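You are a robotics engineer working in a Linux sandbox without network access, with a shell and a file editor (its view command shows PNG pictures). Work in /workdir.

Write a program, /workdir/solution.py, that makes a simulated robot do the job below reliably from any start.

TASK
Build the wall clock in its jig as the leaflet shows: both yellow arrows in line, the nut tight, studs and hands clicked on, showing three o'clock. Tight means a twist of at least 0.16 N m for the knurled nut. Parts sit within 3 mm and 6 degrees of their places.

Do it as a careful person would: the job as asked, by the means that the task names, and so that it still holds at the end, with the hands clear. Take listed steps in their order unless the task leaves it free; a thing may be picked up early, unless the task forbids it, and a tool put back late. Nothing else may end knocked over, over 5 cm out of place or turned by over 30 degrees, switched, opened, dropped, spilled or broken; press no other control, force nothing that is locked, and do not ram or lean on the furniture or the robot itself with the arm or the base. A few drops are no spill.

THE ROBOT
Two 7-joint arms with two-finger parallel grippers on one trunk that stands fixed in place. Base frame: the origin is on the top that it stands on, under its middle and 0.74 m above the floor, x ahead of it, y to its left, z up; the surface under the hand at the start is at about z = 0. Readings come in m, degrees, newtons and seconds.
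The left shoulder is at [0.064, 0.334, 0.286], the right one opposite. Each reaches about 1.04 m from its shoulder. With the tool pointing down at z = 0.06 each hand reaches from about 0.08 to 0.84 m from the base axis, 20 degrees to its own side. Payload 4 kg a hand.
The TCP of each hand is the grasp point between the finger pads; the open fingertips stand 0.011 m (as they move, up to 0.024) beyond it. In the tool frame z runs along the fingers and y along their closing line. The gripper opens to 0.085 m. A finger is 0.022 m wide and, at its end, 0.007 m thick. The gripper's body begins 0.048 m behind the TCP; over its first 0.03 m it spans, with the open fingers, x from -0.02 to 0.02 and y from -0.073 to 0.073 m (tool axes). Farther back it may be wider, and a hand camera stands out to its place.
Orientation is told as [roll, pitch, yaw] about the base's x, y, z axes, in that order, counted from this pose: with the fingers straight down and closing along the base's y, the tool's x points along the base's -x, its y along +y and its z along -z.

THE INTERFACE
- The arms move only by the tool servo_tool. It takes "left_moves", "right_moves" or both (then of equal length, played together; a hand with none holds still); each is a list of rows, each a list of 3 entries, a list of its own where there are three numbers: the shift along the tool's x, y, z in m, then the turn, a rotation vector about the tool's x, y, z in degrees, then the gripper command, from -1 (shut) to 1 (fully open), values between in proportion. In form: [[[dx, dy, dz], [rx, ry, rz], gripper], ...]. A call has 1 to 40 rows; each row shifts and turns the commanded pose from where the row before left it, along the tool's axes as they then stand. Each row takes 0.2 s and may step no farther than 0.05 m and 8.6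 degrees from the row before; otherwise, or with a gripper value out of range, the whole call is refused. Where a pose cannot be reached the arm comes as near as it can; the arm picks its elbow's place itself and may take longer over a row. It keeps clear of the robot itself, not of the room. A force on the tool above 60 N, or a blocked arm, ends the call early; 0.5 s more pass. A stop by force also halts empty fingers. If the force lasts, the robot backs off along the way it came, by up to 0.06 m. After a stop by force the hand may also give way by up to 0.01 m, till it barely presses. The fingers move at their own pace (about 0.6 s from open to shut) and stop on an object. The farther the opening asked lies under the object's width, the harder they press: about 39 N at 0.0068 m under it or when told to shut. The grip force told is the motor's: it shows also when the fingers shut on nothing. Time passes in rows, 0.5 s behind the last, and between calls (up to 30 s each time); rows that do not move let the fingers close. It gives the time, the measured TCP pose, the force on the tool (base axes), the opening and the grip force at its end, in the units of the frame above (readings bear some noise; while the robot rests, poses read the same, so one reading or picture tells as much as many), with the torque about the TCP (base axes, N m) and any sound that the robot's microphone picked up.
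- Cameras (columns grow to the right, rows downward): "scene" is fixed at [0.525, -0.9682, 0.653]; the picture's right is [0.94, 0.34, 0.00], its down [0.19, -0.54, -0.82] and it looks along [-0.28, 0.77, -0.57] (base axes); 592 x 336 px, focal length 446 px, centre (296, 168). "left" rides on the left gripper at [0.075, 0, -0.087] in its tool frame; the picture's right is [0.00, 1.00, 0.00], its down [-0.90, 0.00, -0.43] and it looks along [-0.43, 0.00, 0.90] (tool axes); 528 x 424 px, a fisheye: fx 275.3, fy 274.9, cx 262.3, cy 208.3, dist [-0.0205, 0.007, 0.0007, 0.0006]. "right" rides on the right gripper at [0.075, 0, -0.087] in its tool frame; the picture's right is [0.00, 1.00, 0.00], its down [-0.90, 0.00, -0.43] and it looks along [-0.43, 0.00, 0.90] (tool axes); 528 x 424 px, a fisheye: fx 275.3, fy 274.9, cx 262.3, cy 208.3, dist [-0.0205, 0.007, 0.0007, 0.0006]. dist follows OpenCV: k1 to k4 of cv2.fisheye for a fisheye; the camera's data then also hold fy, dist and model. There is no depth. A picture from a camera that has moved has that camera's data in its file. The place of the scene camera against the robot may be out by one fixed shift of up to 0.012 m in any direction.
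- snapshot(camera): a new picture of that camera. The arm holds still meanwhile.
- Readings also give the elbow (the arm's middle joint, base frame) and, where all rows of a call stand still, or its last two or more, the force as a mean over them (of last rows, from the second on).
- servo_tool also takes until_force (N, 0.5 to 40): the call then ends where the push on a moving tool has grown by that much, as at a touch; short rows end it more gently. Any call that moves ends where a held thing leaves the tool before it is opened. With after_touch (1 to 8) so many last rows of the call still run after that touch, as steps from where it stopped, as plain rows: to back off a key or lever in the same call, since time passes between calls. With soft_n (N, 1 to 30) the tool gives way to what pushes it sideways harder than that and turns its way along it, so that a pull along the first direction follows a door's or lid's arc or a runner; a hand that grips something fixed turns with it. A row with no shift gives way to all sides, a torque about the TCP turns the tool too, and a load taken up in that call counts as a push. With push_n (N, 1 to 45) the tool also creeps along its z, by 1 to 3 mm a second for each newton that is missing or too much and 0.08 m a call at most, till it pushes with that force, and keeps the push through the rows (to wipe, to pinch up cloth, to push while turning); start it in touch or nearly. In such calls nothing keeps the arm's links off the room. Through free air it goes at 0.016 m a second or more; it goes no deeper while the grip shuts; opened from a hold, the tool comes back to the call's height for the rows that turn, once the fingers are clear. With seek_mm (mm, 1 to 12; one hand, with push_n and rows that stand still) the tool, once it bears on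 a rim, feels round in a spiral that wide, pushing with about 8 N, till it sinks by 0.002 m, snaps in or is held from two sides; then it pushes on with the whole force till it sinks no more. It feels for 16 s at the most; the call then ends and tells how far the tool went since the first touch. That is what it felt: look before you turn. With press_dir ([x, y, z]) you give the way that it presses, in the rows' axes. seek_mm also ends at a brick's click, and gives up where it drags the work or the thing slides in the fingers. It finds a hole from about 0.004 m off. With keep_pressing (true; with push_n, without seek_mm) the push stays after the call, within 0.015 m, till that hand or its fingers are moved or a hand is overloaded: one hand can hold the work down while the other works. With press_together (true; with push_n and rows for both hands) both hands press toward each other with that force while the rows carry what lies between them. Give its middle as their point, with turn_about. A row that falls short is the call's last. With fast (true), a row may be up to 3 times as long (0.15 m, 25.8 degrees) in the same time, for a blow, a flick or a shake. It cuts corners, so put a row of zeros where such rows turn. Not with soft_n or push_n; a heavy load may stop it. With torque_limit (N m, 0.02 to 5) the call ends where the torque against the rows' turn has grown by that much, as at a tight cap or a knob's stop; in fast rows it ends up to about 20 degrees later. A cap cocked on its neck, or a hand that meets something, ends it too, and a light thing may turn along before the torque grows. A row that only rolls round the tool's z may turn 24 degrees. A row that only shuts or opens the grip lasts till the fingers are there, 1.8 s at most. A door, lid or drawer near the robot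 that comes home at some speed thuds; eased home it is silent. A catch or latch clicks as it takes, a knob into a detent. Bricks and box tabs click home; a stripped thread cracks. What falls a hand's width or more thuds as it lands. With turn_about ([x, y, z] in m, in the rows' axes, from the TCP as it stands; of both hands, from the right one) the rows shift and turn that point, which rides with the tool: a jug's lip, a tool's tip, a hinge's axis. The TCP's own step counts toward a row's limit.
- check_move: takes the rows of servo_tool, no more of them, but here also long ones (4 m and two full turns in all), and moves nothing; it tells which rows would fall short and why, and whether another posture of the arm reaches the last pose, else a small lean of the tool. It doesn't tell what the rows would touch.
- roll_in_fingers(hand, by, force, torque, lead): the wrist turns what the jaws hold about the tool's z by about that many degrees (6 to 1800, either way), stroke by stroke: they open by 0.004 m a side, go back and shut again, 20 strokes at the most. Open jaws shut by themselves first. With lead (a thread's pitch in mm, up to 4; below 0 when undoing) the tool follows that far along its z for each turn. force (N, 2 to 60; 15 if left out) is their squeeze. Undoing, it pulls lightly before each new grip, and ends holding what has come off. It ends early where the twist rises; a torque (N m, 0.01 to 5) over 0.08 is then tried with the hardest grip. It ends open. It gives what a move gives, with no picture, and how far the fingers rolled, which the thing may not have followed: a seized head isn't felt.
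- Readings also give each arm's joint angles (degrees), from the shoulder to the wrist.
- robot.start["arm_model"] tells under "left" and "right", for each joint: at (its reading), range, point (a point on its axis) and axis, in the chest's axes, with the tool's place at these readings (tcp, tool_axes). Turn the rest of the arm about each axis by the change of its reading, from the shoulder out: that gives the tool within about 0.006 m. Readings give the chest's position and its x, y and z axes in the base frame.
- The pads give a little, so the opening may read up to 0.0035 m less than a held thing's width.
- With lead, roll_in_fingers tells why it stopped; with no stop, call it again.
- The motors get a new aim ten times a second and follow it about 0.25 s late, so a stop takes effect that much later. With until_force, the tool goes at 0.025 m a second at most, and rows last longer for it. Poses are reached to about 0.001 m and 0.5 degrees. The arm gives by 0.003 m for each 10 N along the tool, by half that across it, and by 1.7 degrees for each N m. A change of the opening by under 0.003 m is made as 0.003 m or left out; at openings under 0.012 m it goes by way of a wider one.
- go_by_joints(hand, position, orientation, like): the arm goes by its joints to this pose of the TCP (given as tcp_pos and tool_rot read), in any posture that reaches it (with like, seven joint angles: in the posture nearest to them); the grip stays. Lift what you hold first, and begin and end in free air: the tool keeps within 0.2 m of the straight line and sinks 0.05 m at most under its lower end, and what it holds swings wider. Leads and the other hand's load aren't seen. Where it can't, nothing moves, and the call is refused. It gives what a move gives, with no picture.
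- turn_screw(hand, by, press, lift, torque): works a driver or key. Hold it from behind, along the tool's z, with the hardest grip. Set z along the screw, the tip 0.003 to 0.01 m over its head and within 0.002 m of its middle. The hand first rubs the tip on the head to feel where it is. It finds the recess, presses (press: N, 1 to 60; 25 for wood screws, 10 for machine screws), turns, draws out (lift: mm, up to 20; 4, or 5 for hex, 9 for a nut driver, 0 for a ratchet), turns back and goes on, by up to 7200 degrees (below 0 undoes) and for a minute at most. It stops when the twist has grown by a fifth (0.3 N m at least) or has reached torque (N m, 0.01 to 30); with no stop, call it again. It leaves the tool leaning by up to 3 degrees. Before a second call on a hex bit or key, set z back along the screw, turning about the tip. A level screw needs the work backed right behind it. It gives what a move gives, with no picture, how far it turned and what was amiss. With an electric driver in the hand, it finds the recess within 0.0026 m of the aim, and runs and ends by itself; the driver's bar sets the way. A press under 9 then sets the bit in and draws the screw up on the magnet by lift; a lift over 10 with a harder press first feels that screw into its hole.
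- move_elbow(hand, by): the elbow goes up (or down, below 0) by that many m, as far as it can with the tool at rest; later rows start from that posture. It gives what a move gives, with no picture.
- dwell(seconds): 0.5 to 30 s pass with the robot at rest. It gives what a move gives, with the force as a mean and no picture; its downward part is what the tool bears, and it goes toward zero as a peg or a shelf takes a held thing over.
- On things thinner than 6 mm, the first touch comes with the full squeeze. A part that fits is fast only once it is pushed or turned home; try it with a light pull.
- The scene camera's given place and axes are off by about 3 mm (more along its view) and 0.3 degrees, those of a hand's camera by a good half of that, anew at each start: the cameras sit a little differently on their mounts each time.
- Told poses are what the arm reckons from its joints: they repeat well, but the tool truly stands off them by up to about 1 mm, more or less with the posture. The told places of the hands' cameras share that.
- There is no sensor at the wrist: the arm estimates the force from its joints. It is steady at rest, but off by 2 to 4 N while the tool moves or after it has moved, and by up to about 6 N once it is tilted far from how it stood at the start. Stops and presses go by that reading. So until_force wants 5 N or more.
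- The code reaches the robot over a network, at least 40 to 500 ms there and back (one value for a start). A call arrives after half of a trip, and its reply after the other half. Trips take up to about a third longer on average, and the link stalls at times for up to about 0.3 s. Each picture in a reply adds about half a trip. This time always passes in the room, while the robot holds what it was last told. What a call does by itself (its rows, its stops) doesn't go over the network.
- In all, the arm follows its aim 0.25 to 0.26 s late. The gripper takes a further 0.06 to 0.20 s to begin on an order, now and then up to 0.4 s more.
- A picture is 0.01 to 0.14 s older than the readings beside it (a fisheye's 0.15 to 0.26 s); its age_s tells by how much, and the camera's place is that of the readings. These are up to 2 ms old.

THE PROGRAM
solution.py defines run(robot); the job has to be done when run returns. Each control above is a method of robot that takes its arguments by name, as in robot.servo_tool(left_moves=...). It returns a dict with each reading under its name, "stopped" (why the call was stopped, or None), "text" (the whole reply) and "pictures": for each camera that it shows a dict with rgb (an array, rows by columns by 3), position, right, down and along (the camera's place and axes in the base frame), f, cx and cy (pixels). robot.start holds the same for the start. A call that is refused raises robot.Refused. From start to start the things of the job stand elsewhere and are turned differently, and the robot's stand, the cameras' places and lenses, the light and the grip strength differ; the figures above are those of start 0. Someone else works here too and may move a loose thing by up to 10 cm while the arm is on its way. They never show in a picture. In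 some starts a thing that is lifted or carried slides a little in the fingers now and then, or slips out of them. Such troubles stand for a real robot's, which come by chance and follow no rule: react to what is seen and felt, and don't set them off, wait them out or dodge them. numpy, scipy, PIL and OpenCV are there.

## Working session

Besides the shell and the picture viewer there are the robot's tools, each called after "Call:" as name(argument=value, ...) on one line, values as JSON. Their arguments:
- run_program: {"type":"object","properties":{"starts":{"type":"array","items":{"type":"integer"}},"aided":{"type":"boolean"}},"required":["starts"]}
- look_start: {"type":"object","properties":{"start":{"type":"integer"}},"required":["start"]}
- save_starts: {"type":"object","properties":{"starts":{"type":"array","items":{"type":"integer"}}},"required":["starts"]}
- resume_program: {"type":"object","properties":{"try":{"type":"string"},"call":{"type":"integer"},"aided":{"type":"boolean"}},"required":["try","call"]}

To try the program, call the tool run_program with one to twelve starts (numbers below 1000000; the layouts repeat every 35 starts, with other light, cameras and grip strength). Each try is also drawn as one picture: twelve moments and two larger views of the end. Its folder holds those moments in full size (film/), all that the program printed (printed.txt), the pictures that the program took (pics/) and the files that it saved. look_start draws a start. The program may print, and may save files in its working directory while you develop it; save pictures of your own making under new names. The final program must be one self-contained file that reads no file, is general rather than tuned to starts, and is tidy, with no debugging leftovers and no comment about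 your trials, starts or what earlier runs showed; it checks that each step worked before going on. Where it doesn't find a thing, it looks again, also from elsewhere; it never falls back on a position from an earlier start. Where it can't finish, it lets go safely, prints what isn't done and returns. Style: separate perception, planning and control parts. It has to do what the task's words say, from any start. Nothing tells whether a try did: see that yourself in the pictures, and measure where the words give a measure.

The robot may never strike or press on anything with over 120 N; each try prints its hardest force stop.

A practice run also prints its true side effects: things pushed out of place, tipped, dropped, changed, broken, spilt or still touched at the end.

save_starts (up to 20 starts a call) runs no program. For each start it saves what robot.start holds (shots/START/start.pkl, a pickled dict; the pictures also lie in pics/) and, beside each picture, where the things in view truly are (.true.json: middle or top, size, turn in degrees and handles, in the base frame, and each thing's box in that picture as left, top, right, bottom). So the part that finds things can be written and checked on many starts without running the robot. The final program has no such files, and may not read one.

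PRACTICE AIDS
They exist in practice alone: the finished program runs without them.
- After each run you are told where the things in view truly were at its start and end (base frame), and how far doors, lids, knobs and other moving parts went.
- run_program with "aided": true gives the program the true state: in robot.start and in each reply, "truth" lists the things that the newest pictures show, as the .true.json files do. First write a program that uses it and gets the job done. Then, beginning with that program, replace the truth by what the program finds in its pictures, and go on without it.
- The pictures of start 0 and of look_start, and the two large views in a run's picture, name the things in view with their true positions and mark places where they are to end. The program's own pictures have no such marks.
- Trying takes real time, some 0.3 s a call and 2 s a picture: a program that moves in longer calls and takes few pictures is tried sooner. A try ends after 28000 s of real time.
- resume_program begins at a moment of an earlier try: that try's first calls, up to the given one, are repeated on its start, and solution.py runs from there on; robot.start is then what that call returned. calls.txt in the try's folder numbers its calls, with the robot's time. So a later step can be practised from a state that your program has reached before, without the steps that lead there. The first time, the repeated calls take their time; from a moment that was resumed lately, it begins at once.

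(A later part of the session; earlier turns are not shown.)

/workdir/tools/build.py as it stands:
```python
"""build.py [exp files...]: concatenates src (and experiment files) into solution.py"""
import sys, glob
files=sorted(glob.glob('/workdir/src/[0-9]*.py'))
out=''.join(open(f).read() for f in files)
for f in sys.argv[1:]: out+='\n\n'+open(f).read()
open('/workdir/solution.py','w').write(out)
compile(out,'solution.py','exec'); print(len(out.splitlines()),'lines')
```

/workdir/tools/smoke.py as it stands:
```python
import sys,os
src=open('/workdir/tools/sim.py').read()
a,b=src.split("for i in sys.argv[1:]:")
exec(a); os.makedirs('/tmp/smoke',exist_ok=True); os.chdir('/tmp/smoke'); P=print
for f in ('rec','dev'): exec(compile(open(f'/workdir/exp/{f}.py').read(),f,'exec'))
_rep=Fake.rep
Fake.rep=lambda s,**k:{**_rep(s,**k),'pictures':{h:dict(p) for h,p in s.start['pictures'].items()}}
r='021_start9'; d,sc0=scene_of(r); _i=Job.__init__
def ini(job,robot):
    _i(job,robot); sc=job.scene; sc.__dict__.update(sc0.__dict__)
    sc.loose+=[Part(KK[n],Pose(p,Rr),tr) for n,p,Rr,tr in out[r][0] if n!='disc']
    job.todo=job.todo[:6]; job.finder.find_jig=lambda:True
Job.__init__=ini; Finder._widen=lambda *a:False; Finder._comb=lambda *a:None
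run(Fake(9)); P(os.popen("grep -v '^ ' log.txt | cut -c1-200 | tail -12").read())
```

```bash
cd /workdir && cat src/85_handling.py
```

```text
# ======================================================================================
# Control: handling parts
# ======================================================================================

def heard_snap(reply):
    return "snap" in reply["text"] or "click" in reply["text"]


class Handler:
    """Takes a part with one hand, and sets it down or puts it into the clock."""

    PUSH, OVERTRAVEL = 18.0, 0.018
    PECKS = [(0.0, 0.0), (1.0, 0.0), (-1.0, 0.0), (0.0, 1.0), (0.0, -1.0), (2.0, 0.0), (-2.0, 0.0)]
    PRESS_OPENINGS = {RUBBER_KIND: 0.014, STEEL_KIND: 0.014, NUT_KIND: 0.014, HOUR_KIND: 0.008, MINUTE_KIND: 0.008}
    NUT_TWIST, NUT_PITCH = 0.25, 1.0

    def __init__(self, crew):
        self.crew, self.scene, self.rig = crew, crew.scene, crew.rig
        self.planner = GraspPlanner(crew)

    def carry_out(self, transfer):
        """Takes a part and brings it to its goal. A grasp that fails isn't liked again."""
        self.planner.failed.append(transfer.part.pose @ transfer.grasp.tool)
        self._pick(transfer)
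        (self._put_in if isinstance(transfer.goal, Seat) else self._set_down)(transfer.arm, transfer.goal)
        self.planner.failed.pop()

    def shove(self, part):
        """Pushes a part that no hand can take a little way aside; tells whether there was a way to do so."""
        stroke = self.planner.stroke(part)
        if stroke is None:
            return False
        arm, posture, (_, behind, end) = stroke
        self.planner.failed.append(behind)
        arm.set_grip(0.0)
        self.crew.go(arm, posture, [behind, end])
        part.measured = False
        if not arm.feel(behind):
            arm.feel(end, step=2 * MM)
        arm.glide(arm.aim.shifted(unit(behind.p - end.p) * 2 * MM).raised(STAND_OFF))
        return True

    def _pick(self, transfer):
        arm, part, grasp = transfer.arm, transfer.part, transfer.grasp
        arm.set_grip(grasp.opening)
        self.crew.go(arm, transfer.posture, [part.pose @ grasp.tool, (part.pose @ grasp.tool).raised(LIFT)])
        if not self.scene.confirm(part, self.crew.look(arm)):
            raise Setback(f"the {part.kind.name} isn't where it was")
        tool = part.pose @ grasp.tool
        part.measured = False
        pads = part.pose.apply(grasp.pad_corners())
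        flat = part.kind in WASHER_KINDS and (pads[:, 2] - self.scene.ground(pads)).min() < 1.5 * MM
        arm.glide(backed(tool, STAND_OFF))
        arm.feel(tool.raised(-3.5 * MM if flat else 0.0), 8.0)
        if (tool.p - arm.pose.p) @ tool.axis > (3.5 if flat else 2.5) * MM:
            arm.glide(backed(tool, STAND_OFF))
            raise Setback(f"something is in the way at the {part.kind.name}")
        arm.set_grip(grasp.grip.clench)
        if not arm.holds(grasp.grip.width):
            self._let_go(arm, grasp)
            raise Setback(f"the fingers missed the {part.kind.name}")
        arm.load = Load(part.kind, grasp, arm.pose.inverse() @ part.pose)
        self.scene.loose.remove(part)
        arm.glide(arm.aim.raised(LIFT))

    def _let_go(self, arm, grasp):
        """Opens the fingers and draws the hand back."""
        arm.set_grip(grasp.opening)
        arm.load = None
        arm.glide(backed(arm.aim, 0.02), backed(arm.aim, 0.02).raised(0.025))

    def _bring(self, arm, goal):
        """Takes the load to above its goal; gives the tool's pose at the goal."""
        def useful(tool):
            return goal.tilt == TOPPLING or self.planner.can_go_on(Part(arm.load.kind, tool @ arm.load.pose))

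        query = self.crew.planner(arm), goal, arm.load.grasp, arm.joints
        preferred = self.planner.landings(*query, useful) if isinstance(goal, Rest) else []
        for _, posture, tool in itertools.islice(itertools.chain(preferred, self.planner.landings(*query)), 8):
            try:
                self.crew.go(arm, posture, [tool])
            except NoWay:
                continue
            if not arm.is_laden:
                raise Setback(f"the {arm.load.kind.name} slipped out of the fingers")
            return tool
        raise Setback(f"the {arm.load.kind.name} can't be put down as it is held")

    def _set_down(self, arm, rest):
        tool, load = self._bring(arm, rest), arm.load
        arm.glide(tool.raised(0.009))
        arm.feel(tool.raised(-0.004), 5.0, MM)
        self.scene.loose.append(Part(load.kind, arm.pose @ load.pose, measured=False))
        self._let_go(arm, load.grasp)

    def _take_aim(self, arm, seat):
        """The tool's pose that puts the load on its seat, by a picture of both."""
        load, view = arm.load, self.crew.look(arm)
        fit = measure_load(view, load)
        if fit.score > 0.8 * load.kind.least_score:
            load.place(fit.pose)
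        held = arm.pose @ load.pose
        if self.scene.built and not self.scene.refit_clock(view, [(load.kind.shape, held)]):
            raise Setback("the clock doesn't show in its jig")
        if not (arm.holds(load.grasp.grip.width) and seat.suits(load.grasp)):
            raise Setback(f"the {load.kind.name} has slid in the fingers")
        target = Pose(seat.pose.p, shortest_turn(held.axis, Z) @ held.R) if load.kind.spins else seat.pose
        return target @ load.pose.inverse()

    def _put_in(self, arm, seat):
        """Puts the load on its seat and notes it as built in."""
        self._bring(arm, seat)
        drive = self._click_in if seat.clicks else self._lower
        for _ in range(3):
            tool = self._take_aim(arm, seat)
            arm.glide(tool.raised(seat.hover), tool.raised(seat.clearance))
            outcome = drive(arm, seat, tool)
            if outcome is not None:
                break
            arm.glide(tool.raised(seat.hover))
        else:
            raise Setback(f"the {seat.name} doesn't go onto its seat")
        grasp, arm.load = arm.load.grasp, None
        part = Part(seat.kind, arm.pose @ grasp.tool.inverse(), measured=False)
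        self.scene.loose.append(part)
        if seat.kind is NUT_KIND and outcome:
            self._tighten(arm, seat, part)
        else:
            self._let_go(arm, grasp)
            self._check(arm, seat, part, outcome)

    def _lower(self, arm, seat, tool):
        """Lowers the load, trying beside a spot that blocks it. Tells whether it went on smoothly; None if not at all."""
        goal = tool.raised(seat.drop(arm.load.grasp) if seat.kind in WASHER_KINDS else -4 * MM)
        for peck in self.PECKS:
            aside = arm.pose.R @ np.r_[peck, 0.0] * [MM, MM, 0.0]
            if any(peck):
                arm.glide(arm.aim.raised(0.002), tool.shifted(aside).raised(arm.aim.p[2] + 0.002 - tool.p[2]))
            touched = arm.feel(goal.shifted(aside), step=(1 if seat.kind is NUT_KIND else 2) * MM)
            held = arm.holds(arm.load.grasp.grip.width)
            if not held or not touched or arm.pose.p[2] - tool.p[2] < seat.catch:
                return held
        return None

    def _click_in(self, arm, seat, tool):
        """Pushes the load home. Tells whether it clicked; None if it didn't find its way in."""
        arm.feel(tool.raised(-self.OVERTRAVEL), self.PUSH, 2 * MM)
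        for seeks_left in (2, 1, 0):
            clicked = heard_snap(self.rig.readings)
            if clicked or arm.pose.p[2] - tool.p[2] < seat.catch:
                return clicked
            if seeks_left:
                arm.glide(arm.pose.raised(0.003))
                arm.seek(self.PUSH, 4 if seat.kind in STUD_KINDS else 3)
        return None

    def _build_in(self, part, pose):
        self.scene.loose.remove(part)
        self.scene.built.append(Part(part.kind, pose))

    def _sightings(self, arm, seat, part):
        """Fits for a part on its seat: from where the arm stands, then from other sides."""
        view = self.crew.look(arm)
        if self.scene.built:
            self.scene.refit_clock(view, [part.body])
        yield self.scene.find_on_seat(seat.kind, seat.pose, [view])
        for spin in (0.0, 120.0):
            views = self.crew.look_at(seat.pose.p, Finder.FROM_NEAR, 0.1, spin=spin)
            for some in (views, views[:1], views[1:]):
                yield self.scene.find_on_seat(seat.kind, seat.pose, some)

    def _check(self, arm, seat, part, felt_right):
        """Notes a part as built in if touch or sight bear that out; presses it home if it stands proud."""
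        if felt_right and seat.kind is not MOVEMENT_KIND:
            return self._build_in(part, seat.pose)
        fit = next((fit for fit in self._sightings(arm, seat, part) if fit.score > seat.kind.least_score), None)
        if fit is None:
            raise Setback(f"the {seat.name} doesn't show on its seat")
        if seat.kind is MOVEMENT_KIND:
            self._build_in(part, Pose.level([*fit.pose.p[:2], seat.pose.p[2]], fit.pose.yaw))
        else:
            part.pose = fit.pose
            self.finish(seat, part)

    def _hover_over(self, place, opening, arms=None):
        """Takes a hand to above a place on the clock, fingers down; gives the arm."""
        def moves(arm):
            for side in (0, 45, -45, 90, -90, 135, -135, 180):
                tool = Pose(place + Z * fingertip(opening), tool_down(arm.pose.yaw + side))
                yield [tool.raised(0.04), tool.raised(0.015)]

        arm, posture, move = self.crew.easiest(moves, arms, clearance=0.0)
        arm.set_grip(opening)
        self.crew.go(arm, posture, move[1:])
        self.scene.refit_clock(self.crew.look(arm))
        return arm

    def finish(self, seat, part):
        """Brings home a part that already stands on its seat."""
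        part.measured = seat.on_shaft
        if seat.kind is NUT_KIND:
            arm = self._hover_over(part.pose.p, 0.035, [self.crew.right])
            self._straddle_nut(arm)
            return self._tighten(arm, seat, part)
        arm = self._hover_over(part.pose.p + Z * seat.kind.shape.high[2], self.PRESS_OPENINGS.get(seat.kind, 0.0))
        self._press(arm, seat, part)

    def _press(self, arm, seat, part):
        """Sets the fingertips on a part from above, and notes it as built in if it is then down on its seat."""
        top = seat.kind.shape.high[2] + fingertip(self.PRESS_OPENINGS.get(seat.kind, 0.0))
        home = Pose(seat.pose.p + Z * top, tool_down(arm.pose.yaw))
        arm.glide(home.raised(0.03), home.raised(max(0.0, part.pose.p[2] - seat.pose.p[2]) + 0.008))
        arm.feel(home.raised(-self.OVERTRAVEL), self.PUSH if seat.clicks else Arm.TOUCH, 1.5 * MM)
        proud = arm.pose.p[2] - home.p[2]
        arm.glide(home.raised(0.04))
        if abs(proud) > 2.5 * MM:
            part.measured = seat.on_shaft and proud > 0
            raise Setback(f"the {seat.name} isn't felt down on its seat")
        self._build_in(part, seat.pose)

    def _straddle_nut(self, arm):
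        """Sets the open fingers on either side of the nut, just above the disc."""
        tip = self.scene.base.pose.p + Z * (DISC_THICKNESS + 1.8) * MM
        tool = Pose(tip + Z * fingertip(GRIPS[NUT_KIND][0].width), tool_down(arm.pose.yaw))
        arm.glide(tool.raised(max(0.0, arm.pose.p[2] - tool.p[2])), tool)

    def _tighten(self, arm, seat, part):
        """Runs the nut down its thread until the twist rises, and feels whether it is down."""
        part.pose, part.measured = seat.pose.raised(0.006), True
        for _ in range(10):
            if arm.roll(360, self.NUT_TWIST, self.NUT_PITCH):
                break
            self.scene.refit_clock(self.crew.look(arm), [part.body])
            self._straddle_nut(arm)
        else:
            part.measured = False
            raise Setback("the nut doesn't get tight")
        arm.glide(arm.pose.raised(0.03))
        arm.set_grip(self.PRESS_OPENINGS[NUT_KIND])
        self.scene.refit_clock(self.crew.look(arm), [part.body])
        self._press(arm, seat, part)

    def recover(self):
        """Gets the hands clear after a setback, and sets down what they still hold."""
        for arm in self.crew.arms():
            if arm.pose.p[2] < 0.15:
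                arm.move([arm.aim.raised(0.03)], 0.02)
            if arm.load is None:
                continue
            part = Part(arm.load.kind, arm.pose @ arm.load.pose, measured=False)
            if not arm.is_laden:
                arm.set_grip(0.0)
            if arm.is_laden:
                rests = (rest for rest in ways_to_rest(self.scene, part) if rest.lean(arm.load.grasp.tool.R) is not None)
                self._set_down(arm, next(rests, Rest(self.scene, part, None)))
            else:
                part.pose = part.pose.raised(self.scene.ground(part.pose.p[None])[0] + 0.005 - part.pose.p[2])
                self.scene.loose.append(part)
                arm.load = None


class DiscCarrier:
    """Carries the disc between both hands, for it is wider than the fingers open."""

    def __init__(self, crew):
        self.crew, self.scene, self.rig = crew, crew.scene, crew.rig
        self.straddle = None

    def _play(self, paths, **options):
        """Moves both tools along their paths of poses, in step."""
        moves = {f"{arm.hand}_moves": [arm.rows(a, b, 1)[0] for a, b in zip(path, path[1:])]
                 for arm, path in zip(self.straddle.arms, paths)}
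        stopped = self.rig.call("servo_tool", **moves, **options)["stopped"]
        for arm, path in zip(self.straddle.arms, paths):
            arm.note_aim(arm.aim @ path[0].inverse() @ path[-1])
        return stopped

    def _reach(self, disc, gap, rows, **options):
        """Sets the hands at a gap from the rim."""
        return self._play([[arm.aim.toward(tool, share) for share in np.linspace(0, 1, rows + 1)]
                           for arm, tool in zip(self.straddle.arms, self.straddle.tools(disc, gap))], **options)

    def _shift(self, start, goal, step, **options):
        """Moves the held disc from one pose to another; gives where it should now be."""
        leader = self.straddle.arms[0]
        distance, angle = start.gap(goal)
        way = [start.toward(goal, share) for share in np.linspace(0, 1, min(39, int(max(distance / step, angle / 3))) + 2)]
        holds = [start.inverse() @ arm.pose for arm in self.straddle.arms]
        if self._play([[pose @ hold for pose in way] for hold in holds], **options) and not options:
            raise Setback("the disc met something on its way")
        return leader.pose @ holds[0].inverse()

    def _see(self, guess):
        """The disc's pose in the leader's picture, near a guess."""
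        view = self.crew.look(self.straddle.arms[0])
        fit = fit_outline(DISC, guess, [view], (3, 3, 3), (2, 2, 2), reaches=(8, 6, 4, 3, 2, 1.5, 1.5))
        if fit.score < DISC_KIND.least_score or fit.pose.tilt > 6:
            raise Setback("the disc isn't where it should be")
        return fit.pose

    def _approach(self, disc):
        paths = zip(self.straddle.tools(disc.pose, Straddle.BESIDE), self.straddle.tools(disc.pose, Straddle.TIGHT))
        for arm, posture, onward in zip(self.straddle.arms, self.straddle.postures, paths):
            arm.set_grip(Straddle.OPENING)
            self.crew.go(arm, posture, onward, alone=arm is self.straddle.arms[0])
        disc.pose = self._see(disc.pose)

    def _let_go(self):
        """Parts the hands, raises them and parks one."""
        arms = self.straddle.arms
        outward = unit((arms[0].pose.p - arms[1].pose.p) * [1.0, 1.0, 0.0])
        for out, up, rows in ((0.013, 0.0, 6), (0.0, 0.06, 3), (0.02, 0.0, 1)):
            self._play([[arm.pose.shifted((sense * out * outward + up * Z) * share) for share in np.linspace(0, 1, rows + 1)]
                        for arm, sense in zip(arms, (1, -1))])

    def carry(self, disc, seat):
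        """Takes the disc over the shaft and down onto the jig's pegs; notes it as built in if it sits right."""
        self.straddle, goal = plan_straddle(self.crew, disc, seat.pose)
        if self.straddle is None:
            raise Setback("the two hands can't get at the disc")
        leader = self.straddle.arms[0]
        self.scene.refit_clock(self.crew.look_at(goal.p + Z * 0.012, Finder.FROM_NEAR, arms=[leader])[0], [disc.body])
        goal = Pose(seat.pose.p, goal.R)
        disc.measured = False
        try:
            self._approach(disc)
            self._reach(disc.pose.raised(0.022), Straddle.BESIDE, 3)
            if self._reach(disc.pose, Straddle.BESIDE, 8, until_force=8.0):
                raise Setback("something is in the way beside the disc")
            self._reach(disc.pose, Straddle.TIGHT, 10)
            disc.pose = self._see(disc.pose)
            high = goal.raised(Straddle.CARRY - goal.p[2])
            for stop, step in ((disc.pose.raised(high.p[2] - disc.pose.p[2]), 0.008), (high, 0.012),
                               (goal.raised(0.022), 0.006)):
                disc.pose = self._shift(disc.pose, stop, step)
                disc.pose = self._see(disc.pose)
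            disc.pose = self._shift(disc.pose, goal.raised(-0.004), 0.002, until_force=6.0)
        finally:
            if apart(leader.pose.p, self.straddle.arms[1].pose.p) < 2 * (Straddle.TOUCH + 0.015):
                self._let_go()
        disc.pose = self._see(disc.pose)
        if abs(disc.pose.p[2] - seat.pose.p[2]) > 2 * MM or disc.pose.gap(seat.pose)[1] > 3.0:
            raise Setback("the disc doesn't sit right yet")
        self.scene.loose.remove(disc)
        self.scene.built.append(Part(DISC_KIND, Pose.level([*disc.pose.p[:2], DISC_LEVEL * MM], disc.pose.yaw)))
```

```bash
cd /workdir && cat src/80_crew.py src/82_search.py && cat exp/dev.py
```

```text
# ======================================================================================
# Control: two arms in one scene
# ======================================================================================

class Crew:
    """Both arms: one works while the other is parked."""

    def __init__(self, rig, scene):
        self.rig, self.scene = rig, scene
        self.left, self.right = Arm(rig, "left"), Arm(rig, "right")
        self.active = min((self.left, self.right), key=lambda arm: abs(arm.pose.p[1]))
        self.parked = set()

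    def other(self, arm):
        return self.left if arm is self.right else self.right

    def arms(self):
        return [self.active, self.other(self.active)]

    def mover(self, arm, other_joints=None, but=None):
        """An arm among all obstacles, the other arm included."""
        other = self.other(arm)
        other_joints = other.joints if other_joints is None else other_joints
        probes = hand_probes(arm.opening, 0.3)
        if arm.load is not None:
            probes = np.vstack([probes, arm.load.pose.apply(arm.load.kind.shape.vertices())])
        return Mover(arm.chain, self.scene.bodies(but) + other.chain.bodies(other_joints), probes)

    def parking(self, arm):
        """A posture high up that takes an arm out of the other's way."""
        if arm in self.parked or self.scene.jig is None:
            return arm.joints
        mover = Mover(arm.chain, self.scene.room, hand_probes(FULL_OPENING, 10))
        postures = [arm.chain.tucked(base, arm.joints[6]) for base in (0, 20, 40)]
        return next(filter(mover.fits, postures), postures[-1])

    def planner(self, arm, **options):
        """An arm as it can move once the other is parked."""
        return self.mover(arm, self.parking(self.other(arm)), **options)

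    def _travel(self, arm, posture, onward=(), exact=False):
        legs = self.mover(arm).route(arm.joints, posture, onward, exact)
        if legs is None:
            raise NoWay(f"there is no free way for the {arm.hand} arm")
        self.parked.discard(arm)
        arm.follow(legs)

    def park(self, arm):
        if arm not in self.parked and self.scene.jig is not None:
            self._travel(arm, self.parking(arm), exact=True)
            self.parked.add(arm)

    def go(self, arm, posture, onward=(), alone=True):
        """Takes an arm to a posture's pose, ready to go on through further poses."""
        if alone:
            self.park(self.other(arm))
        self.active = arm
        self._travel(arm, posture, onward)

    def toll(self, arm):
        """What it costs to change over to an arm."""
        return 0.0 if arm is self.active else 0.6

    def effort(self, arm, posture):
        return arm.chain.effort(arm.joints, posture) + self.toll(arm)

    def easiest(self, moves, arms=None, clearance=0.008, enough=5):
        """Of the first moves (lists of poses) that an arm can make: the easiest, as arm, posture and move."""
        options = []
        for arm in arms or self.arms():
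            mover = self.planner(arm)
            free = (move for move in moves(arm) if mover.hand_passes(move, clearance))
            posed = ((mover.posture_for(move[0], move[1:]), move) for move in free)
            possible = ((self.effort(arm, posture), arm, posture, move) for posture, move in posed
                        if posture is not None)
            options += itertools.islice(possible, enough)
            if options and min(option[0] for option in options) < 0.9:
                break
        if not options:
            raise Setback("no arm gets there")
        return min(options, key=lambda option: option[0])[1:]

    def look_at(self, target, distances, baseline=0.0, arms=None, spin=0.0):
        """One picture of a place, or two from points a baseline apart."""
        screens = self.scene.screens()

        def in_sight(tool):
            eye = tool.apply(MOUNT.p)
            return not any(shape.hides(pose.local(eye), pose.local([target + Z * 0.004]))[0]
                           for shape, pose in screens if shape.distance(pose.local(target + Z * 0.004)) > 0)

        def moves(arm):
            for lean, distance, swing in itertools.product((0, 20, -15, 35), distances, (0, 45, -45, 90, -90, 135,
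                                                                                         -135, 180)):
                tool = viewpoint(target, distance, tool_down(arm.pose.yaw + spin + swing, lean))
                stops = [tool.shifted(side * tool.R[:, 1] * baseline / 2) for side in ((-1, 1) if baseline else (0,))]
                if all(stop.p[0] > REARMOST and in_sight(stop) for stop in stops):
                    yield sorted(stops, key=lambda stop: np.linalg.norm(stop.p - arm.pose.p))

        arm, posture, stops = self.easiest(moves, arms, clearance=0.012)
        self.go(arm, posture, stops[1:])
        views = [self.look(arm)]
        for stop in stops[1:]:
            arm.glide(stop)
            views.append(self.look(arm))
        return views

    def look(self, arm):
        """A picture from where an arm stands, in which both arms count as screens."""
        view = arm.look()
        view.screens += [link for each in self.arms() for link in each.chain.bodies(each.joints, 50)[:2]]
        return view

    def calibrate(self, arm):
        """Finds where the camera truly sits on the hand by turning it over the jig."""
        over = Pose(self.scene.jig.p + Z * 0.135, tool_down(heading(self.scene.jig.p - arm.chain.shoulder)))
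        mover = self.planner(arm)
        spins = np.array([110.0, 0.0, -110.0]) * (1 if arm.joints[6] > 0 else -1)
        for posture in arm.chain.postures(over):
            postures = [np.r_[posture[:6], spin] for spin in spins]
            if all(map(mover.fits, postures)):
                break
        else:
            raise Setback(f"the {arm.hand} hand doesn't fit over the jig")
        self.park(self.other(arm))
        self.active = arm
        self._travel(arm, postures[0], exact=True)
        views = [arm.look()]
        for posture in postures[1:]:
            arm.swing(posture)
            views.append(arm.look())
        arm.mount, jig = fit_mount(views, JIG, self.scene.jig)
        return jig


# ======================================================================================
# Control: looking about
# ======================================================================================

class Finder:
    """Takes the cameras to wherever the scene isn't known well enough."""

    OVERVIEWS = [(0.25, 0.0, 0.4), (0.3, 0.2, 0.4), (0.3, -0.2, 0.4), (0.4, 0.0, 0.42)]
    FROM_HIGH, FROM_NEAR = (0.34, 0.30, 0.38), (0.18, 0.21, 0.25)
    BENCH_RADIUS = 0.56
    JIG_NOOKS = [(75, 32), (20, 62), (-35, 62), (-62, 0), (-35, -62), (20, -62), (75, -32)]

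    def __init__(self, crew):
        self.crew, self.scene = crew, crew.scene
        self.unseen_fixtures = [(RACK, 0.012, 0.75), (TRAY, 0.008, 0.55)]
        self.inspected = []

    def find_jig(self):
        """Finds the jig and the leaflet from high up, and calibrates both cameras on the jig."""
        crew, scene = self.crew, self.scene
        for arm in crew.arms():
            if arm.pose.p[2] < 0.34:
                arm.glide(arm.pose.raised(0.36 - arm.pose.p[2]))
        for place in self.OVERVIEWS:
            try:
                arm, posture, _ = crew.easiest(lambda _: [[Pose(place, tool_down(side))] for side in (180, 150, 210)])
                crew.go(arm, posture)
            except Setback:
                continue
            view = crew.look(arm)
            jig = find_fixture(view, JIG, POCKET_FLOOR * MM, TRUNK)
            leaflet = find_leaflet(view, jig.pose)
            if jig.score > 0.45 and leaflet.score > 0.6:
                scene.furnish(jig.pose, leaflet.pose)
                first, second = (crew.calibrate(arm) for arm in crew.arms())
                scene.furnish(first.toward(second, 0.5), leaflet.pose)
                return True
        raise NotFound("the jig and the leaflet aren't in sight")

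    def take_inventory(self):
        """Finds the other fixtures and as many of the parts as show; the rest is searched for when its turn comes."""
        survey = Survey(self.scene, self.scene.jig.p, self.BENCH_RADIUS)
        while (self.unseen_fixtures or self.scene.missing(DISC_KIND)) and self._widen(survey):
            self._note_fixtures(survey.views[-1])
            self._note_disc(survey.views[-1])
        for kind in SMALL_KINDS:
            self._comb(kind, survey)
        for nook in self.JIG_NOOKS:
            if any(map(self.scene.missing, SMALL_KINDS)):
                with contextlib.suppress(Setback):
                    self.inspect(self.scene.jig.apply(np.r_[nook, 12] * MM))
        return True

    def _widen(self, survey):
        """Adds a picture to a survey; tells whether there was anything left to see."""
        while (aim := survey.next_aim()) is not None:
            try:
                survey.views += self.crew.look_at(aim, self.FROM_HIGH, spin=survey.spin)
                return True
            except Setback:
                continue
        return False

    def _note_fixtures(self, view):
        for entry in list(self.unseen_fixtures):
            shape, level, least_score = entry
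            fit = find_fixture(view, shape, level, self.scene.room[1:] + self.scene.supports())
            if fit.score > least_score:
                self.scene.fixtures.append((shape, fit.pose))
                self.unseen_fixtures.remove(entry)

    def _note_disc(self, view):
        if self.scene.missing(DISC_KIND):
            fit = find_disc(view, self.scene.room[1:])
            if fit.score > DISC_KIND.least_score:
                self._inspect_disc(fit.pose)

    def _inspect_disc(self, rough):
        scene = self.scene
        scene.loose = [part for part in scene.loose if part.kind is not DISC_KIND]
        fit = measure_disc(self._close_pictures(rough.p + Z * DISC_THICKNESS * MM, 0.07), rough, scene.room[1:])
        if fit.score > DISC_KIND.least_score:
            scene.loose.append(Part(DISC_KIND, fit.pose))
            raised = fit.pose.p[2] > 0.03 and apart(fit.pose.p, scene.jig.p) > JIG_SHADOW
            if raised and all(shape is not PEDESTAL for shape, _ in scene.fixtures):
                scene.fixtures.append((PEDESTAL, Pose(fit.pose.p * [1.0, 1.0, 0.0])))

    def _close_pictures(self, place, farther=0.0):
        """Two pictures of a place, from another side if it has been looked at over and over."""
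        visits = sum(apart(place, other) < 0.02 for other in self.inspected)
        self.inspected.append(place)
        distances, spin = np.add(self.FROM_NEAR, farther), 100.0 * max(0, visits - 1)
        try:
            return self.crew.look_at(place, distances, 0.12, spin=spin)
        except Setback:
            return self.crew.look_at(place, distances, 0.06, spin=spin)

    def inspect(self, place, hints=()):
        """Brings what is known round a place up to date."""
        self.scene.take_stock(self._close_pictures(place), place, 0.05, hints)

    def _comb(self, kind, survey, spared=0):
        """Inspects a survey's likely spots until no more than so many parts of a kind are missing."""
        misses = 0
        while self.scene.missing(kind) > spared and misses < 6:
            sighting = survey.best_sighting(kind)
            if sighting.trust < 0.42 and self._widen(survey):
                continue
            if sighting.trust < 0.17:
                return
            before = self.scene.missing(kind)
            survey.checked[kind].append(sighting.middle)
            with contextlib.suppress(Setback):
                self.inspect(sighting.middle, [sighting])
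            misses += self.scene.missing(kind) >= before

    def _search(self, kind, place, spared):
        """Looks for a part round a place, then on the whole bench, then once more from other sides."""
        bench = self.scene.jig.p, self.BENCH_RADIUS
        for area in ((place, 0.2), bench, (*bench, 120.0)):
            survey = Survey(self.scene, *area)
            if kind is DISC_KIND:
                while self.scene.missing(kind) and self._widen(survey):
                    self._note_disc(survey.views[-1])
            else:
                self._comb(kind, survey, spared)

    def refresh(self):
        """Measures the parts that may have moved, and searches for those that have gone."""
        for part in [part for part in self.scene.loose if not part.measured]:
            if part not in self.scene.loose:
                continue
            before = self.scene.missing(part.kind)
            if part.kind is DISC_KIND:
                self._inspect_disc(part.pose)
            else:
                self.inspect(part.middle, [part])
                self.scene.loose = [other for other in self.scene.loose if other is not part]
            self._search(part.kind, part.middle, before)

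    def parts(self, kind):
        """The loose parts of a kind, freshly measured where need be; there is at least one."""
        self.refresh()
        if not self.scene.lying(kind):
            self._search(kind, self.scene.jig.p, self.scene.wanted(kind) - 1)
        if not self.scene.lying(kind):
            raise NotFound(f"no {kind.name} is in sight")
        return self.scene.lying(kind)
_job_run = run
def things_true(rec):
    t = rec.last_truth or []
    return t.get('things', t) if isinstance(t, dict) else t
def jl(scene, p): return np.round(scene.jig.local(p) * 1000, 1)
def desc(scene, part): return f"{part.kind.name}@{jl(scene, part.pose.p)} tilt {part.pose.tilt:.0f} yaw {wrap((heading(part.pose.axis) if part.kind.spins else part.pose.yaw) - scene.jig.yaw):.1f} tr {part.trust:.2f}"
def state_of(job):
    sc = job.scene; P = lambda p: (p.p, p.R); names = {id(v): k for k, v in globals().items() if isinstance(v, (Shape, Kind))}
    return dict(jig=P(sc.jig), leaflet=P(sc.room[1][1]), fixtures=[(names[id(s)], P(p)) for s, p in sc.fixtures],
                loose=[(names[id(p.kind)], P(p.pose), p.trust, p.measured) for p in sc.loose], built=[(names[id(p.kind)], P(p.pose)) for p in sc.built],
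                mounts=[P(a.mount) for a in (job.crew.left, job.crew.right)], todo=len(job.todo), active=job.crew.active.hand,
                parked=[a.hand for a in job.crew.parked], joints=[a.joints for a in (job.crew.left, job.crew.right)], call=job.crew.rig.robot.n)
def trace(cls, name, before=None, after=None):
    f = getattr(cls, name)
    def g(*a, **k):
        if before: say(before(*a, **k))
        t = time.process_time(); r = f(*a, **k)
        if after: say(after(r, *a, **k), f'cpu {time.process_time() - t:.1f}')
        return r
    setattr(cls, name, g)
JOB = []
def _ckpt(job, seat):
    pickle.dump(state_of(job), open(f'state{job.crew.rig.robot.n:04d}.pkl', 'wb'))
    return f"== {seat.name} t={job.crew.rig.readings['time_s']:.0f} call {job.crew.rig.robot.n}"
trace(Job, '_install', _ckpt)
trace(Handler, 'carry_out', lambda s, t: f"> move {desc(s.scene, t.part)} -> {t.goal.name if isinstance(t.goal, Seat) else 'rest ' + str(t.goal.tilt)} {t.arm.hand} cost {t.cost:.1f} slant {t.grasp.slant:.0f} spare {t.grasp.spare * 1000:.1f} w {t.grasp.grip.width * 1000:.1f}")
trace(Handler, 'shove', lambda s, part: f"> shove {desc(s.scene, part)}", lambda r, s, part: f"> shoved {r}")
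trace(Handler, 'finish', lambda s, seat, part: f"> finish {desc(s.scene, part)}")
trace(Scene, 'confirm', None, lambda r, s, part, v: f"> confirm {v.name} {r} {desc(s, part)}")
trace(Scene, 'refit_clock', None, lambda r, s, v, *a: f"> refit {v.name} {r} {desc(s, s.base)}")
trace(Scene, 'find_on_seat', None, lambda r, s, k, seat, v: f"> onseat {[x.name for x in v]} {k.name} score {r.score:.2f} off {np.round(seat.local(r.pose.p) * 1000, 1)} yaw {wrap(r.pose.yaw - seat.yaw):.1f}")
trace(Scene, 'take_stock', None, lambda r, s, vs, place, rad, hints: f"> stock {[v.name for v in vs]} at {jl(s, place)}: {[f'{h.kind.name[:4]} {h.trust:.2f}' for h in hints]} " + '; '.join(desc(s, p) for p in s.loose if apart(p.middle, place) < rad + 0.02))
trace(Finder, '_search', lambda s, kind, place, spared: f"> search {kind.name} missing {s.scene.missing(kind)} spared {spared}")
trace(Finder, 'take_inventory', None, lambda r, s: '> inventory ' + ' '.join(f"{k.name}:{len(s.scene.lying(k))}" for k in SMALL_KINDS + [DISC_KIND]) + f" fixtures {len(s.scene.fixtures)}")
trace(DiscCarrier, '_see', None, lambda r, s, guess: f"> disc seen {jl(s.scene, r.p)} yaw {wrap(r.yaw - s.scene.jig.yaw):.1f} tilt {r.tilt:.1f} guess {jl(s.scene, guess.p)}")
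_ml = measure_load
def measure_load(view, load):
    f = _ml(view, load); say(f"> load {view.name} {load.kind.name} score {f.score:.2f} shift {np.round((f.pose.p - load.pose.p) * 1000, 1)} turn {np.round(turn_vector(f.pose.R @ load.pose.R.T), 1)}"); return f
_init = Job.__init__
def _job_init(s, robot): _init(s, robot); JOB.append(s)
Job.__init__ = _job_init
SAID = collections.Counter()
class Abort(Exception): pass
def print(*a):
    say('!!', *a, f"(call {JOB[0].crew.rig.robot.n})"); key = a, len(JOB[0].todo); SAID[key] += 1
    if SAID[key] >= (2 if 'in sight' in a[0] else 5): raise Abort('repeated')
_call = Rig.call
def call(s, control, **k):
    if s.readings['time_s'] > TIME_CAP and not SAID['cap']: SAID['cap'] = 1; raise Abort('time')
    return _call(s, control, **k)
Rig.call = call
TIME_CAP = 2700
def run(robot):
    rec = Rec(robot)
    try: _job_run(rec)
    except Abort as e: say('!! ABORT', e)
    except Exception: say('!! CRASH', traceback.format_exc())
    job = JOB[0]; say('!! END', job.crew.rig.readings['time_s'], 'cpu', time.process_time(), 'MB', __import__('resource').getrusage(0).ru_maxrss // 1024)
    try: job.crew.look_at(job.scene.jig.p + Z * 0.095, (0.2, 0.24))
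    except Exception as e: say('no last look', e)
```

```bash
cd /workdir && python3 tools/build.py exp/rec.py exp/dev.py && (OMP_NUM_THREADS=1 timeout 280 python3 tools/smoke.py 2>&1 | tail -15) & (cd /workdir && OMP_NUM_THREADS=1 timeout 500 python3 tools/sim.py 21 15 20 2>&1 | tail -30); wait
```

```text
2888 lines
> refit v0139 True disc@[ 0. -0. 52.] tilt 0 yaw -0.0 tr 1.00 cpu 0.0
> refit v0142 True disc@[ 0. -0. 52.] tilt 0 yaw -0.0 tr 1.00 cpu 0.0
> refit v0145 True disc@[ 0. -0. 52.] tilt 0 yaw -0.0 tr 1.00 cpu 0.0
> refit v0148 True disc@[ 0. -0. 52.] tilt 0 yaw -0.0 tr 1.00 cpu 0.0
> refit v0153 True disc@[ 0. -0. 52.] tilt 0 yaw -0.0 tr 1.00 cpu 0.0
== stud at 12 t=421 call 153
> move gold stud@[ 247.5 -243.2    6.5] tilt 0 yaw -158.8 tr 0.76 -> stud at 12 right cost 1.0 slant 0 spare 6.0 w 17.6
> confirm v0158 True gold stud@[ 247.5 -243.2    6.5] tilt 0 yaw -158.8 tr 0.76 cpu 0.0
> load v0168 gold stud score 1.00 shift [0. 0. 0.] turn [0. 0. 0.]
> refit v0168 True disc@[ 0. -0. 52.] tilt 0 yaw -0.0 tr 1.00 cpu 0.0
!! The clock is built. (call 175)
!! END 465.9435128734131 cpu 9.128203755 MB 108

  shove white stud [-7. 61. 11.] tilt 87 [-21.   0.  -0.] 8.0s
  shove white stud [-25.  61.  11.] tilt 87 None 4.7s
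  shove white stud [-25.  61.  11.] tilt 87 None 2.7s
Setback: no hand gets at the white stud.
Setback: no arm gets there.
Setback: no arm gets there.
Setback: no arm gets there.
Setback: no arm gets there.
Setback: no arm gets there.
Setback: no arm gets there.
Setback: no arm gets there.
Setback: no arm gets there.
Setback: no arm gets there.
Setback: no arm gets there.
Setback: no arm gets there.
Setback: no arm gets there.
Setback: no arm gets there.
Setback: no arm gets there.
Setback: no arm gets there.
giving up too many tries
21 todo ['stud at 8', 'hour hand', 'minute hand'] sim 1240 s, calls 615, cpu 142
  shove minute hand [  -1. -188.   20.] tilt 39 [ 15. -15.  -0.] 0.3s
  shove minute hand [  10. -201.   11.] tilt 0 [-0. 21.  0.] 0.4s
  shove minute hand [  10. -183.   11.] tilt 0 [-0. 21.  0.] 0.4s
  shove minute hand [  10. -165.   11.] tilt 0 [-0. 21.  0.] 0.4s
  shove minute hand [  10. -147.   11.] tilt 0 [-0. 21.  0.] 0.4s
15 todo [] sim 1268 s, calls 598, cpu 77
  shove hour hand [ -41. -174.   21.] tilt 45 [ 15. -15.  -0.] 0.2s
20 todo [] sim 1338 s, calls 632, cpu 74
```

```bash
cd /workdir && cat src/50_scene.py
```

```text
# ======================================================================================
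# Perception: what is known of the scene
# ======================================================================================

SURE = 0.08


class Part:
    """A part with its pose. Trust is how well pictures bore it out; it sinks as tries on it fail."""

    def __init__(self, kind, pose, trust=1.0, measured=True):
        self.kind, self.pose, self.trust, self.measured = kind, pose, trust, measured

    @property
    def body(self):
        return self.kind.shape, self.pose

    @property
    def middle(self):
        return self.pose.apply(self.kind.middle)

    def covers(self, point, eye):
        """Whether the part lies on the line of sight through a point."""
        beyond = point + unit(point - eye) * 0.03
        return self.kind.shape.hides(self.pose.local(eye), self.pose.local([beyond]), 2.2 * MM)[0]


class Scene:
    """The fixtures, the parts that lie about, and the parts that are built in."""

    def __init__(self):
        self.jig = self.leaflet = None
        self.room = [(TABLE, Pose()), (UNSEEN, Pose()), *TRUNK]
        self.fixtures = []
        self.loose = []
        self.built = []

    def furnish(self, jig, leaflet):
        self.jig, self.leaflet = jig, leaflet
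        self.room = [(TABLE, Pose()), (LEAFLET_STAND, leaflet), (SURROUNDINGS, Pose(leaflet.p, jig.R)), *TRUNK]
        self.fixtures = [(JIG, jig)]

    def lying(self, kind):
        """The loose parts of a kind, the most trusted first."""
        return sorted((part for part in self.loose if part.kind is kind), key=lambda part: -part.trust)

    def wanted(self, kind):
        """How many parts of a kind are still to be built in."""
        return kind.count - sum(part.kind is kind for part in self.built)

    def missing(self, kind):
        """How many of the wanted parts of a kind haven't been found for sure."""
        return max(0, self.wanted(kind) - sum(part.trust > kind.least_score + SURE for part in self.lying(kind)))

    def supports(self):
        """What small parts may lie on or be hidden by."""
        return self.fixtures + [part.body for part in self.built + self.lying(DISC_KIND)]

    def screens(self):
        """What stands high enough to hide parts from above."""
        return self.room[1:] + [body for body in self.supports() if body[0] not in (TRAY, RACK)]

    def bodies(self, but=None):
        return self.room + self.fixtures + [part.body for part in self.built + self.loose if part is not but]

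    def ground(self, points):
        """The height of what lies under each point."""
        tops = [(shape.top_under(pose.local(points)), pose.p[2]) for shape, pose in self.supports()]
        return np.max([np.where(top > 0, top + level, 0.0) for top, level in tops], 0)

    def settled(self, kind, pose):
        """A measured pose, lowered or raised onto what the part nearly rests on."""
        feet = pose.apply(kind.feet)
        gap = (feet[:, 2] - self.ground(feet)).min()
        return pose.raised(-gap) if abs(gap) < 2.6 * MM else pose

    @property
    def base(self):
        """What the next parts are built onto: the movement, and later the disc."""
        return [part for part in self.built if part.kind in (MOVEMENT_KIND, DISC_KIND)][-1]

    @property
    def shaft(self):
        return self.built[0].pose

    def refit_clock(self, view, screens=()):
        """Follows the clock, which has some play in its jig, in a picture; tells whether that showed it."""
        def refit(shape, part, guesses, play, twist):
            hiding = [*screens, *(other.body for other in self.built if other is not part)]
            return max((fit_outline(shape, guess, [view], (play, play, 0.1), (0.05, 0.05, twist), screens=hiding,
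                                    reaches=(reach, 0.6 * reach, 3, 2, 1.5, 1.5)) for guess, reach in guesses),
                       key=lambda fit: fit.score)

        def follow(part, fit, parts):
            motion = Pose.level([*fit.pose.p[:2], part.pose.p[2]], fit.pose.yaw) @ part.pose.inverse()
            for each in parts:
                each.pose = motion @ each.pose

        movement, base = self.built[0], self.base
        if base is not movement:
            disc = refit(DISC, base, [(base.pose, 4), (base.pose, 12)], 3, 3)
            if disc.score < 0.35:
                return False
            follow(base, disc, self.built)
        guesses = [(movement.pose.shifted(offset), 4) for offset in [0 * X, *(2 * MM * COMPASS[::2])]]
        shaft = refit(SHAFT, movement, guesses, 2, 0.05)
        seen = shaft.score > 0.42 and shaft.length > 15 and apart(shaft.pose.p, base.pose.p) < (
            4 * MM if base is movement else 2 * MM)
        if seen:
            follow(movement, shaft, [part for part in self.built if part.kind not in (DISC_KIND, *STUD_KINDS)])
        return seen or base is not movement

    def confirm(self, part, view):
        """Brings a loose part's pose up to date from one picture; tells whether it may still be there."""
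        look, kind = CloseLook([view], self.supports()), part.kind
        points = part.pose.apply(kind.shape.points)
        if view.shows(points + unit(view.camera.p - points) * 4 * MM, self.supports()).mean() < 0.55:
            return True
        fit = max((look.judge(kind, fit_outline(
            kind.shape, part.pose, [view], (2, 2, 0.1), (0.1, 0.1, 8), reaches=(reach, 3, 2, 1.5, 1.5),
            screens=self.supports(), tint=finish.tint).pose, finish)
            for reach in (3, 7) for finish in (kind.finish, Finish(None, kind.finish.hue))), key=lambda fit: fit.score)
        part.measured = fit.score > 0.65 * kind.least_score
        if part.measured:
            part.pose = fit.pose
        return part.measured

    def find_on_seat(self, kind, seat, views):
        """The best fit for a part that sits on its seat or stands straight above it."""
        look = CloseLook(views, self.supports())
        play = 2.5 if kind is MOVEMENT_KIND else 0.4
        return max((look.judge(kind, fit_outline(
            kind.shape, seat.raised(height * MM), views, (play, play, 1), (0.3, 0.3, 4), screens=self.supports(),
            reaches=(2 + 2 * play, 3, 2, 1.5, 1.5), tint=kind.finish.tint).pose)
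            for height in range(0, 3 if kind is MOVEMENT_KIND else 24, 2)), key=lambda fit: fit.score)

    def take_stock(self, views, place, radius, hints=()):
        """Brings the list of loose parts round a place into line with close pictures of it.

        Hints are parts that may lie there, roughly as given.
        """
        look, eye = CloseLook(views, self.supports()), views[0].camera.p
        plans = [Plan(view, place, radius + 0.045, self.room[1:]) for view in views]

        def within(point, slack=0.0):
            return apart(point, place) < radius + slack and all(
                view.shows(point[None] + unit(view.camera.p - point) * 0.016, self.screens())[0] for view in views)

        def fits_for(kind, others):
            """Fits for the parts of a kind that were known or hinted at, and for those that show from above."""
            fits = [look.judge(kind, look.refine(kind, part.pose)) for part in stale if part.kind is kind]
            leads = [(match.score, match.pose, plan.view) for plan in plans
                     for match in plan.matches(kind.shape, kind.middle, usual_rests(kind), kind.finish, kind.count + 2)
                     if match.score > 0.3 and within(match.pose.apply(kind.middle), 0.008)]
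            leads += [(0.0, part.pose, views[0]) for part in hints if part.kind is kind]
            for score, pose, view in sorted(leads, key=lambda lead: -lead[0]):
                if not any(part.covers(pose.apply(kind.middle), view.camera.p) for part in others) and (
                        score == 0.0 or look.glimpse(kind, pose, view) > 0.5 * kind.least_score):
                    fits.append(look.recognise(kind, pose, view.camera.p))
                    others = others + [Part(kind, fits[-1].pose)] * (fits[-1].score > kind.least_score + SURE)
            return fits

        stale = [part for part in self.loose if part.kind is not DISC_KIND and within(part.middle)]
        self.loose = [part for part in self.loose if part not in stale]
        taken = [part for part in self.loose + self.built if part.kind not in (DISC_KIND, MOVEMENT_KIND)]
        taken += self.lying(MOVEMENT_KIND)
        found = []
        for kind in filter(self.missing, SMALL_KINDS):
            plain = [part for _, part in found if part.trust > 0.55 and part.kind.radius > 1.3 * kind.radius]
            for fit in fits_for(kind, taken + plain):
                trust = fit.score * look.likelihood(kind, fit.pose) ** 0.2
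                if trust > kind.least_score:
                    found.append((look.merit(kind, fit), Part(kind, self.settled(kind, fit.pose), trust)))
        for _, part in sorted(found, key=lambda entry: -entry[0]):
            if not any(part.covers(other.middle, eye) or other.covers(part.middle, eye) for other in taken):
                taken.append(part)
                self.loose.append(part)


def measure_load(view, load):
    """A held part's pose in the tool frame, as it shows between the fingers; it may have slid down in them."""
    look, kind = CloseLook([view], []), load.kind
    swing = (6, 4, 3) if kind in WASHER_KINDS else (0.4, 2.5, 3)

    def option(slide, reach):
        guess = (view.tool @ load.pose).raised(-slide * MM)
        pose = fit_outline(kind.shape, guess, [view], (2, 0.4, 0.3 + 0.1 * slide), swing, view.tool.R,
                           (reach, 3, 2, 1.5, 1.5), tint=kind.finish.tint).pose
        fit = Fit(view.tool.inverse() @ pose, look.judge(kind, pose, Finish(kind.finish.tint)).score)
        return fit.score * np.exp(-(apart(pose.p, guess.p) / (6 * MM)) ** 2) * (0.85 if slide else 1.0), fit

    slides = () if kind in WASHER_KINDS else np.arange(2, min(10, kind.shape.high[2] / MM - 1), 2)
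    return max([option(0, 3), option(0, 7), *(option(slide, 3) for slide in slides)], key=lambda entry: entry[0])[1]


class Survey:
    """Pictures from high up of the table round a place, and the spots in them that may hold a part."""

    SHARP = 1.75 * MM

    def __init__(self, scene, centre, radius, spin=0.0):
        self.scene, self.centre, self.radius, self.spin = scene, centre, radius, spin
        self.views, self.aims, self.checked = [], [], collections.defaultdict(list)
        self._matches = {}

    def next_aim(self):
        """Where to point the camera next; None once all has been seen."""
        ticks = np.arange(-self.radius, self.radius, 0.03)
        cells = np.stack(np.meshgrid(self.centre[0] + ticks, self.centre[1] + ticks, [0.012]), -1).reshape(-1, 3)
        cells = cells[(apart(cells, self.centre) < self.radius) & (cells[:, 0] > -0.05)]
        for shape, pose in self.scene.room[1:] + self.scene.supports():
            for height in (0.006, 0.045):
                cells = cells[shape.distance(pose.local(cells + Z * height)) > 4 * MM]
        for aim in self.aims:
            cells = cells[apart(cells, aim) > 0.07]
        for view in self.views:
            near = np.linalg.norm(cells - view.camera.p, axis=1) < self.SHARP * view.focal[0]
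            cells = cells[~(view.shows(cells, self.scene.screens()) & near)]
        if not len(cells):
            return None
        worth = np.exp(-(apart(cells, self.centre) / (0.6 * self.radius)) ** 2)
        gain = np.exp(-(apart(cells[:, None], cells) / 0.13) ** 2) @ worth
        self.aims.append(cells[gain.argmax()] * [1.0, 1.0, 0.0])
        return self.aims[-1]

    def _redraw(self, view):
        plans = [Plan(view, view.at_height(view.centre - [0, 60], 0.012), 0.33, self.scene.screens())]
        if self.scene.built:
            top = self.scene.ground(self.scene.jig.apply([[0.04, 0.0, 0.075]]))[0]
            plans.append(Plan(view, self.scene.jig.p + Z * (top + 0.006), 0.1, self.scene.room[1:]))
        return plans

    def _match(self, view, kind):
        matches = [match for plan in self._redraw(view)
                   for match in plan.matches(kind.shape, kind.middle, usual_rests(kind), kind.finish, 6 + kind.count)]
        look = CloseLook([view], [])
        return [Fit(match.pose, (match.score + look.glimpse(kind, match.pose, view)) / 2) for match in matches]

    def best_sighting(self, kind):
        """The most promising sighting of a kind that hasn't had a close look yet, as a part; nil trust if none."""
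        known = [part for part in self.scene.loose + self.scene.built if part.kind in SMALL_KINDS]
        self._matches.update({(view, kind): self._match(view, kind) for view in self.views
                              if (view, kind) not in self._matches})
        sightings = [(Part(kind, match.pose, match.score), view) for view in self.views
                     for match in self._matches[view, kind]]
        for part, view in sorted(sightings, key=lambda sighting: -sighting[0].trust):
            if (apart(part.middle, self.centre) < self.radius
                    and all(apart(part.middle, spot) > 0.02 for spot in self.checked[kind])
                    and not any(other.covers(part.middle, view.camera.p) for other in known)):
                return part
        return Part(kind, Pose(), 0.0)
```

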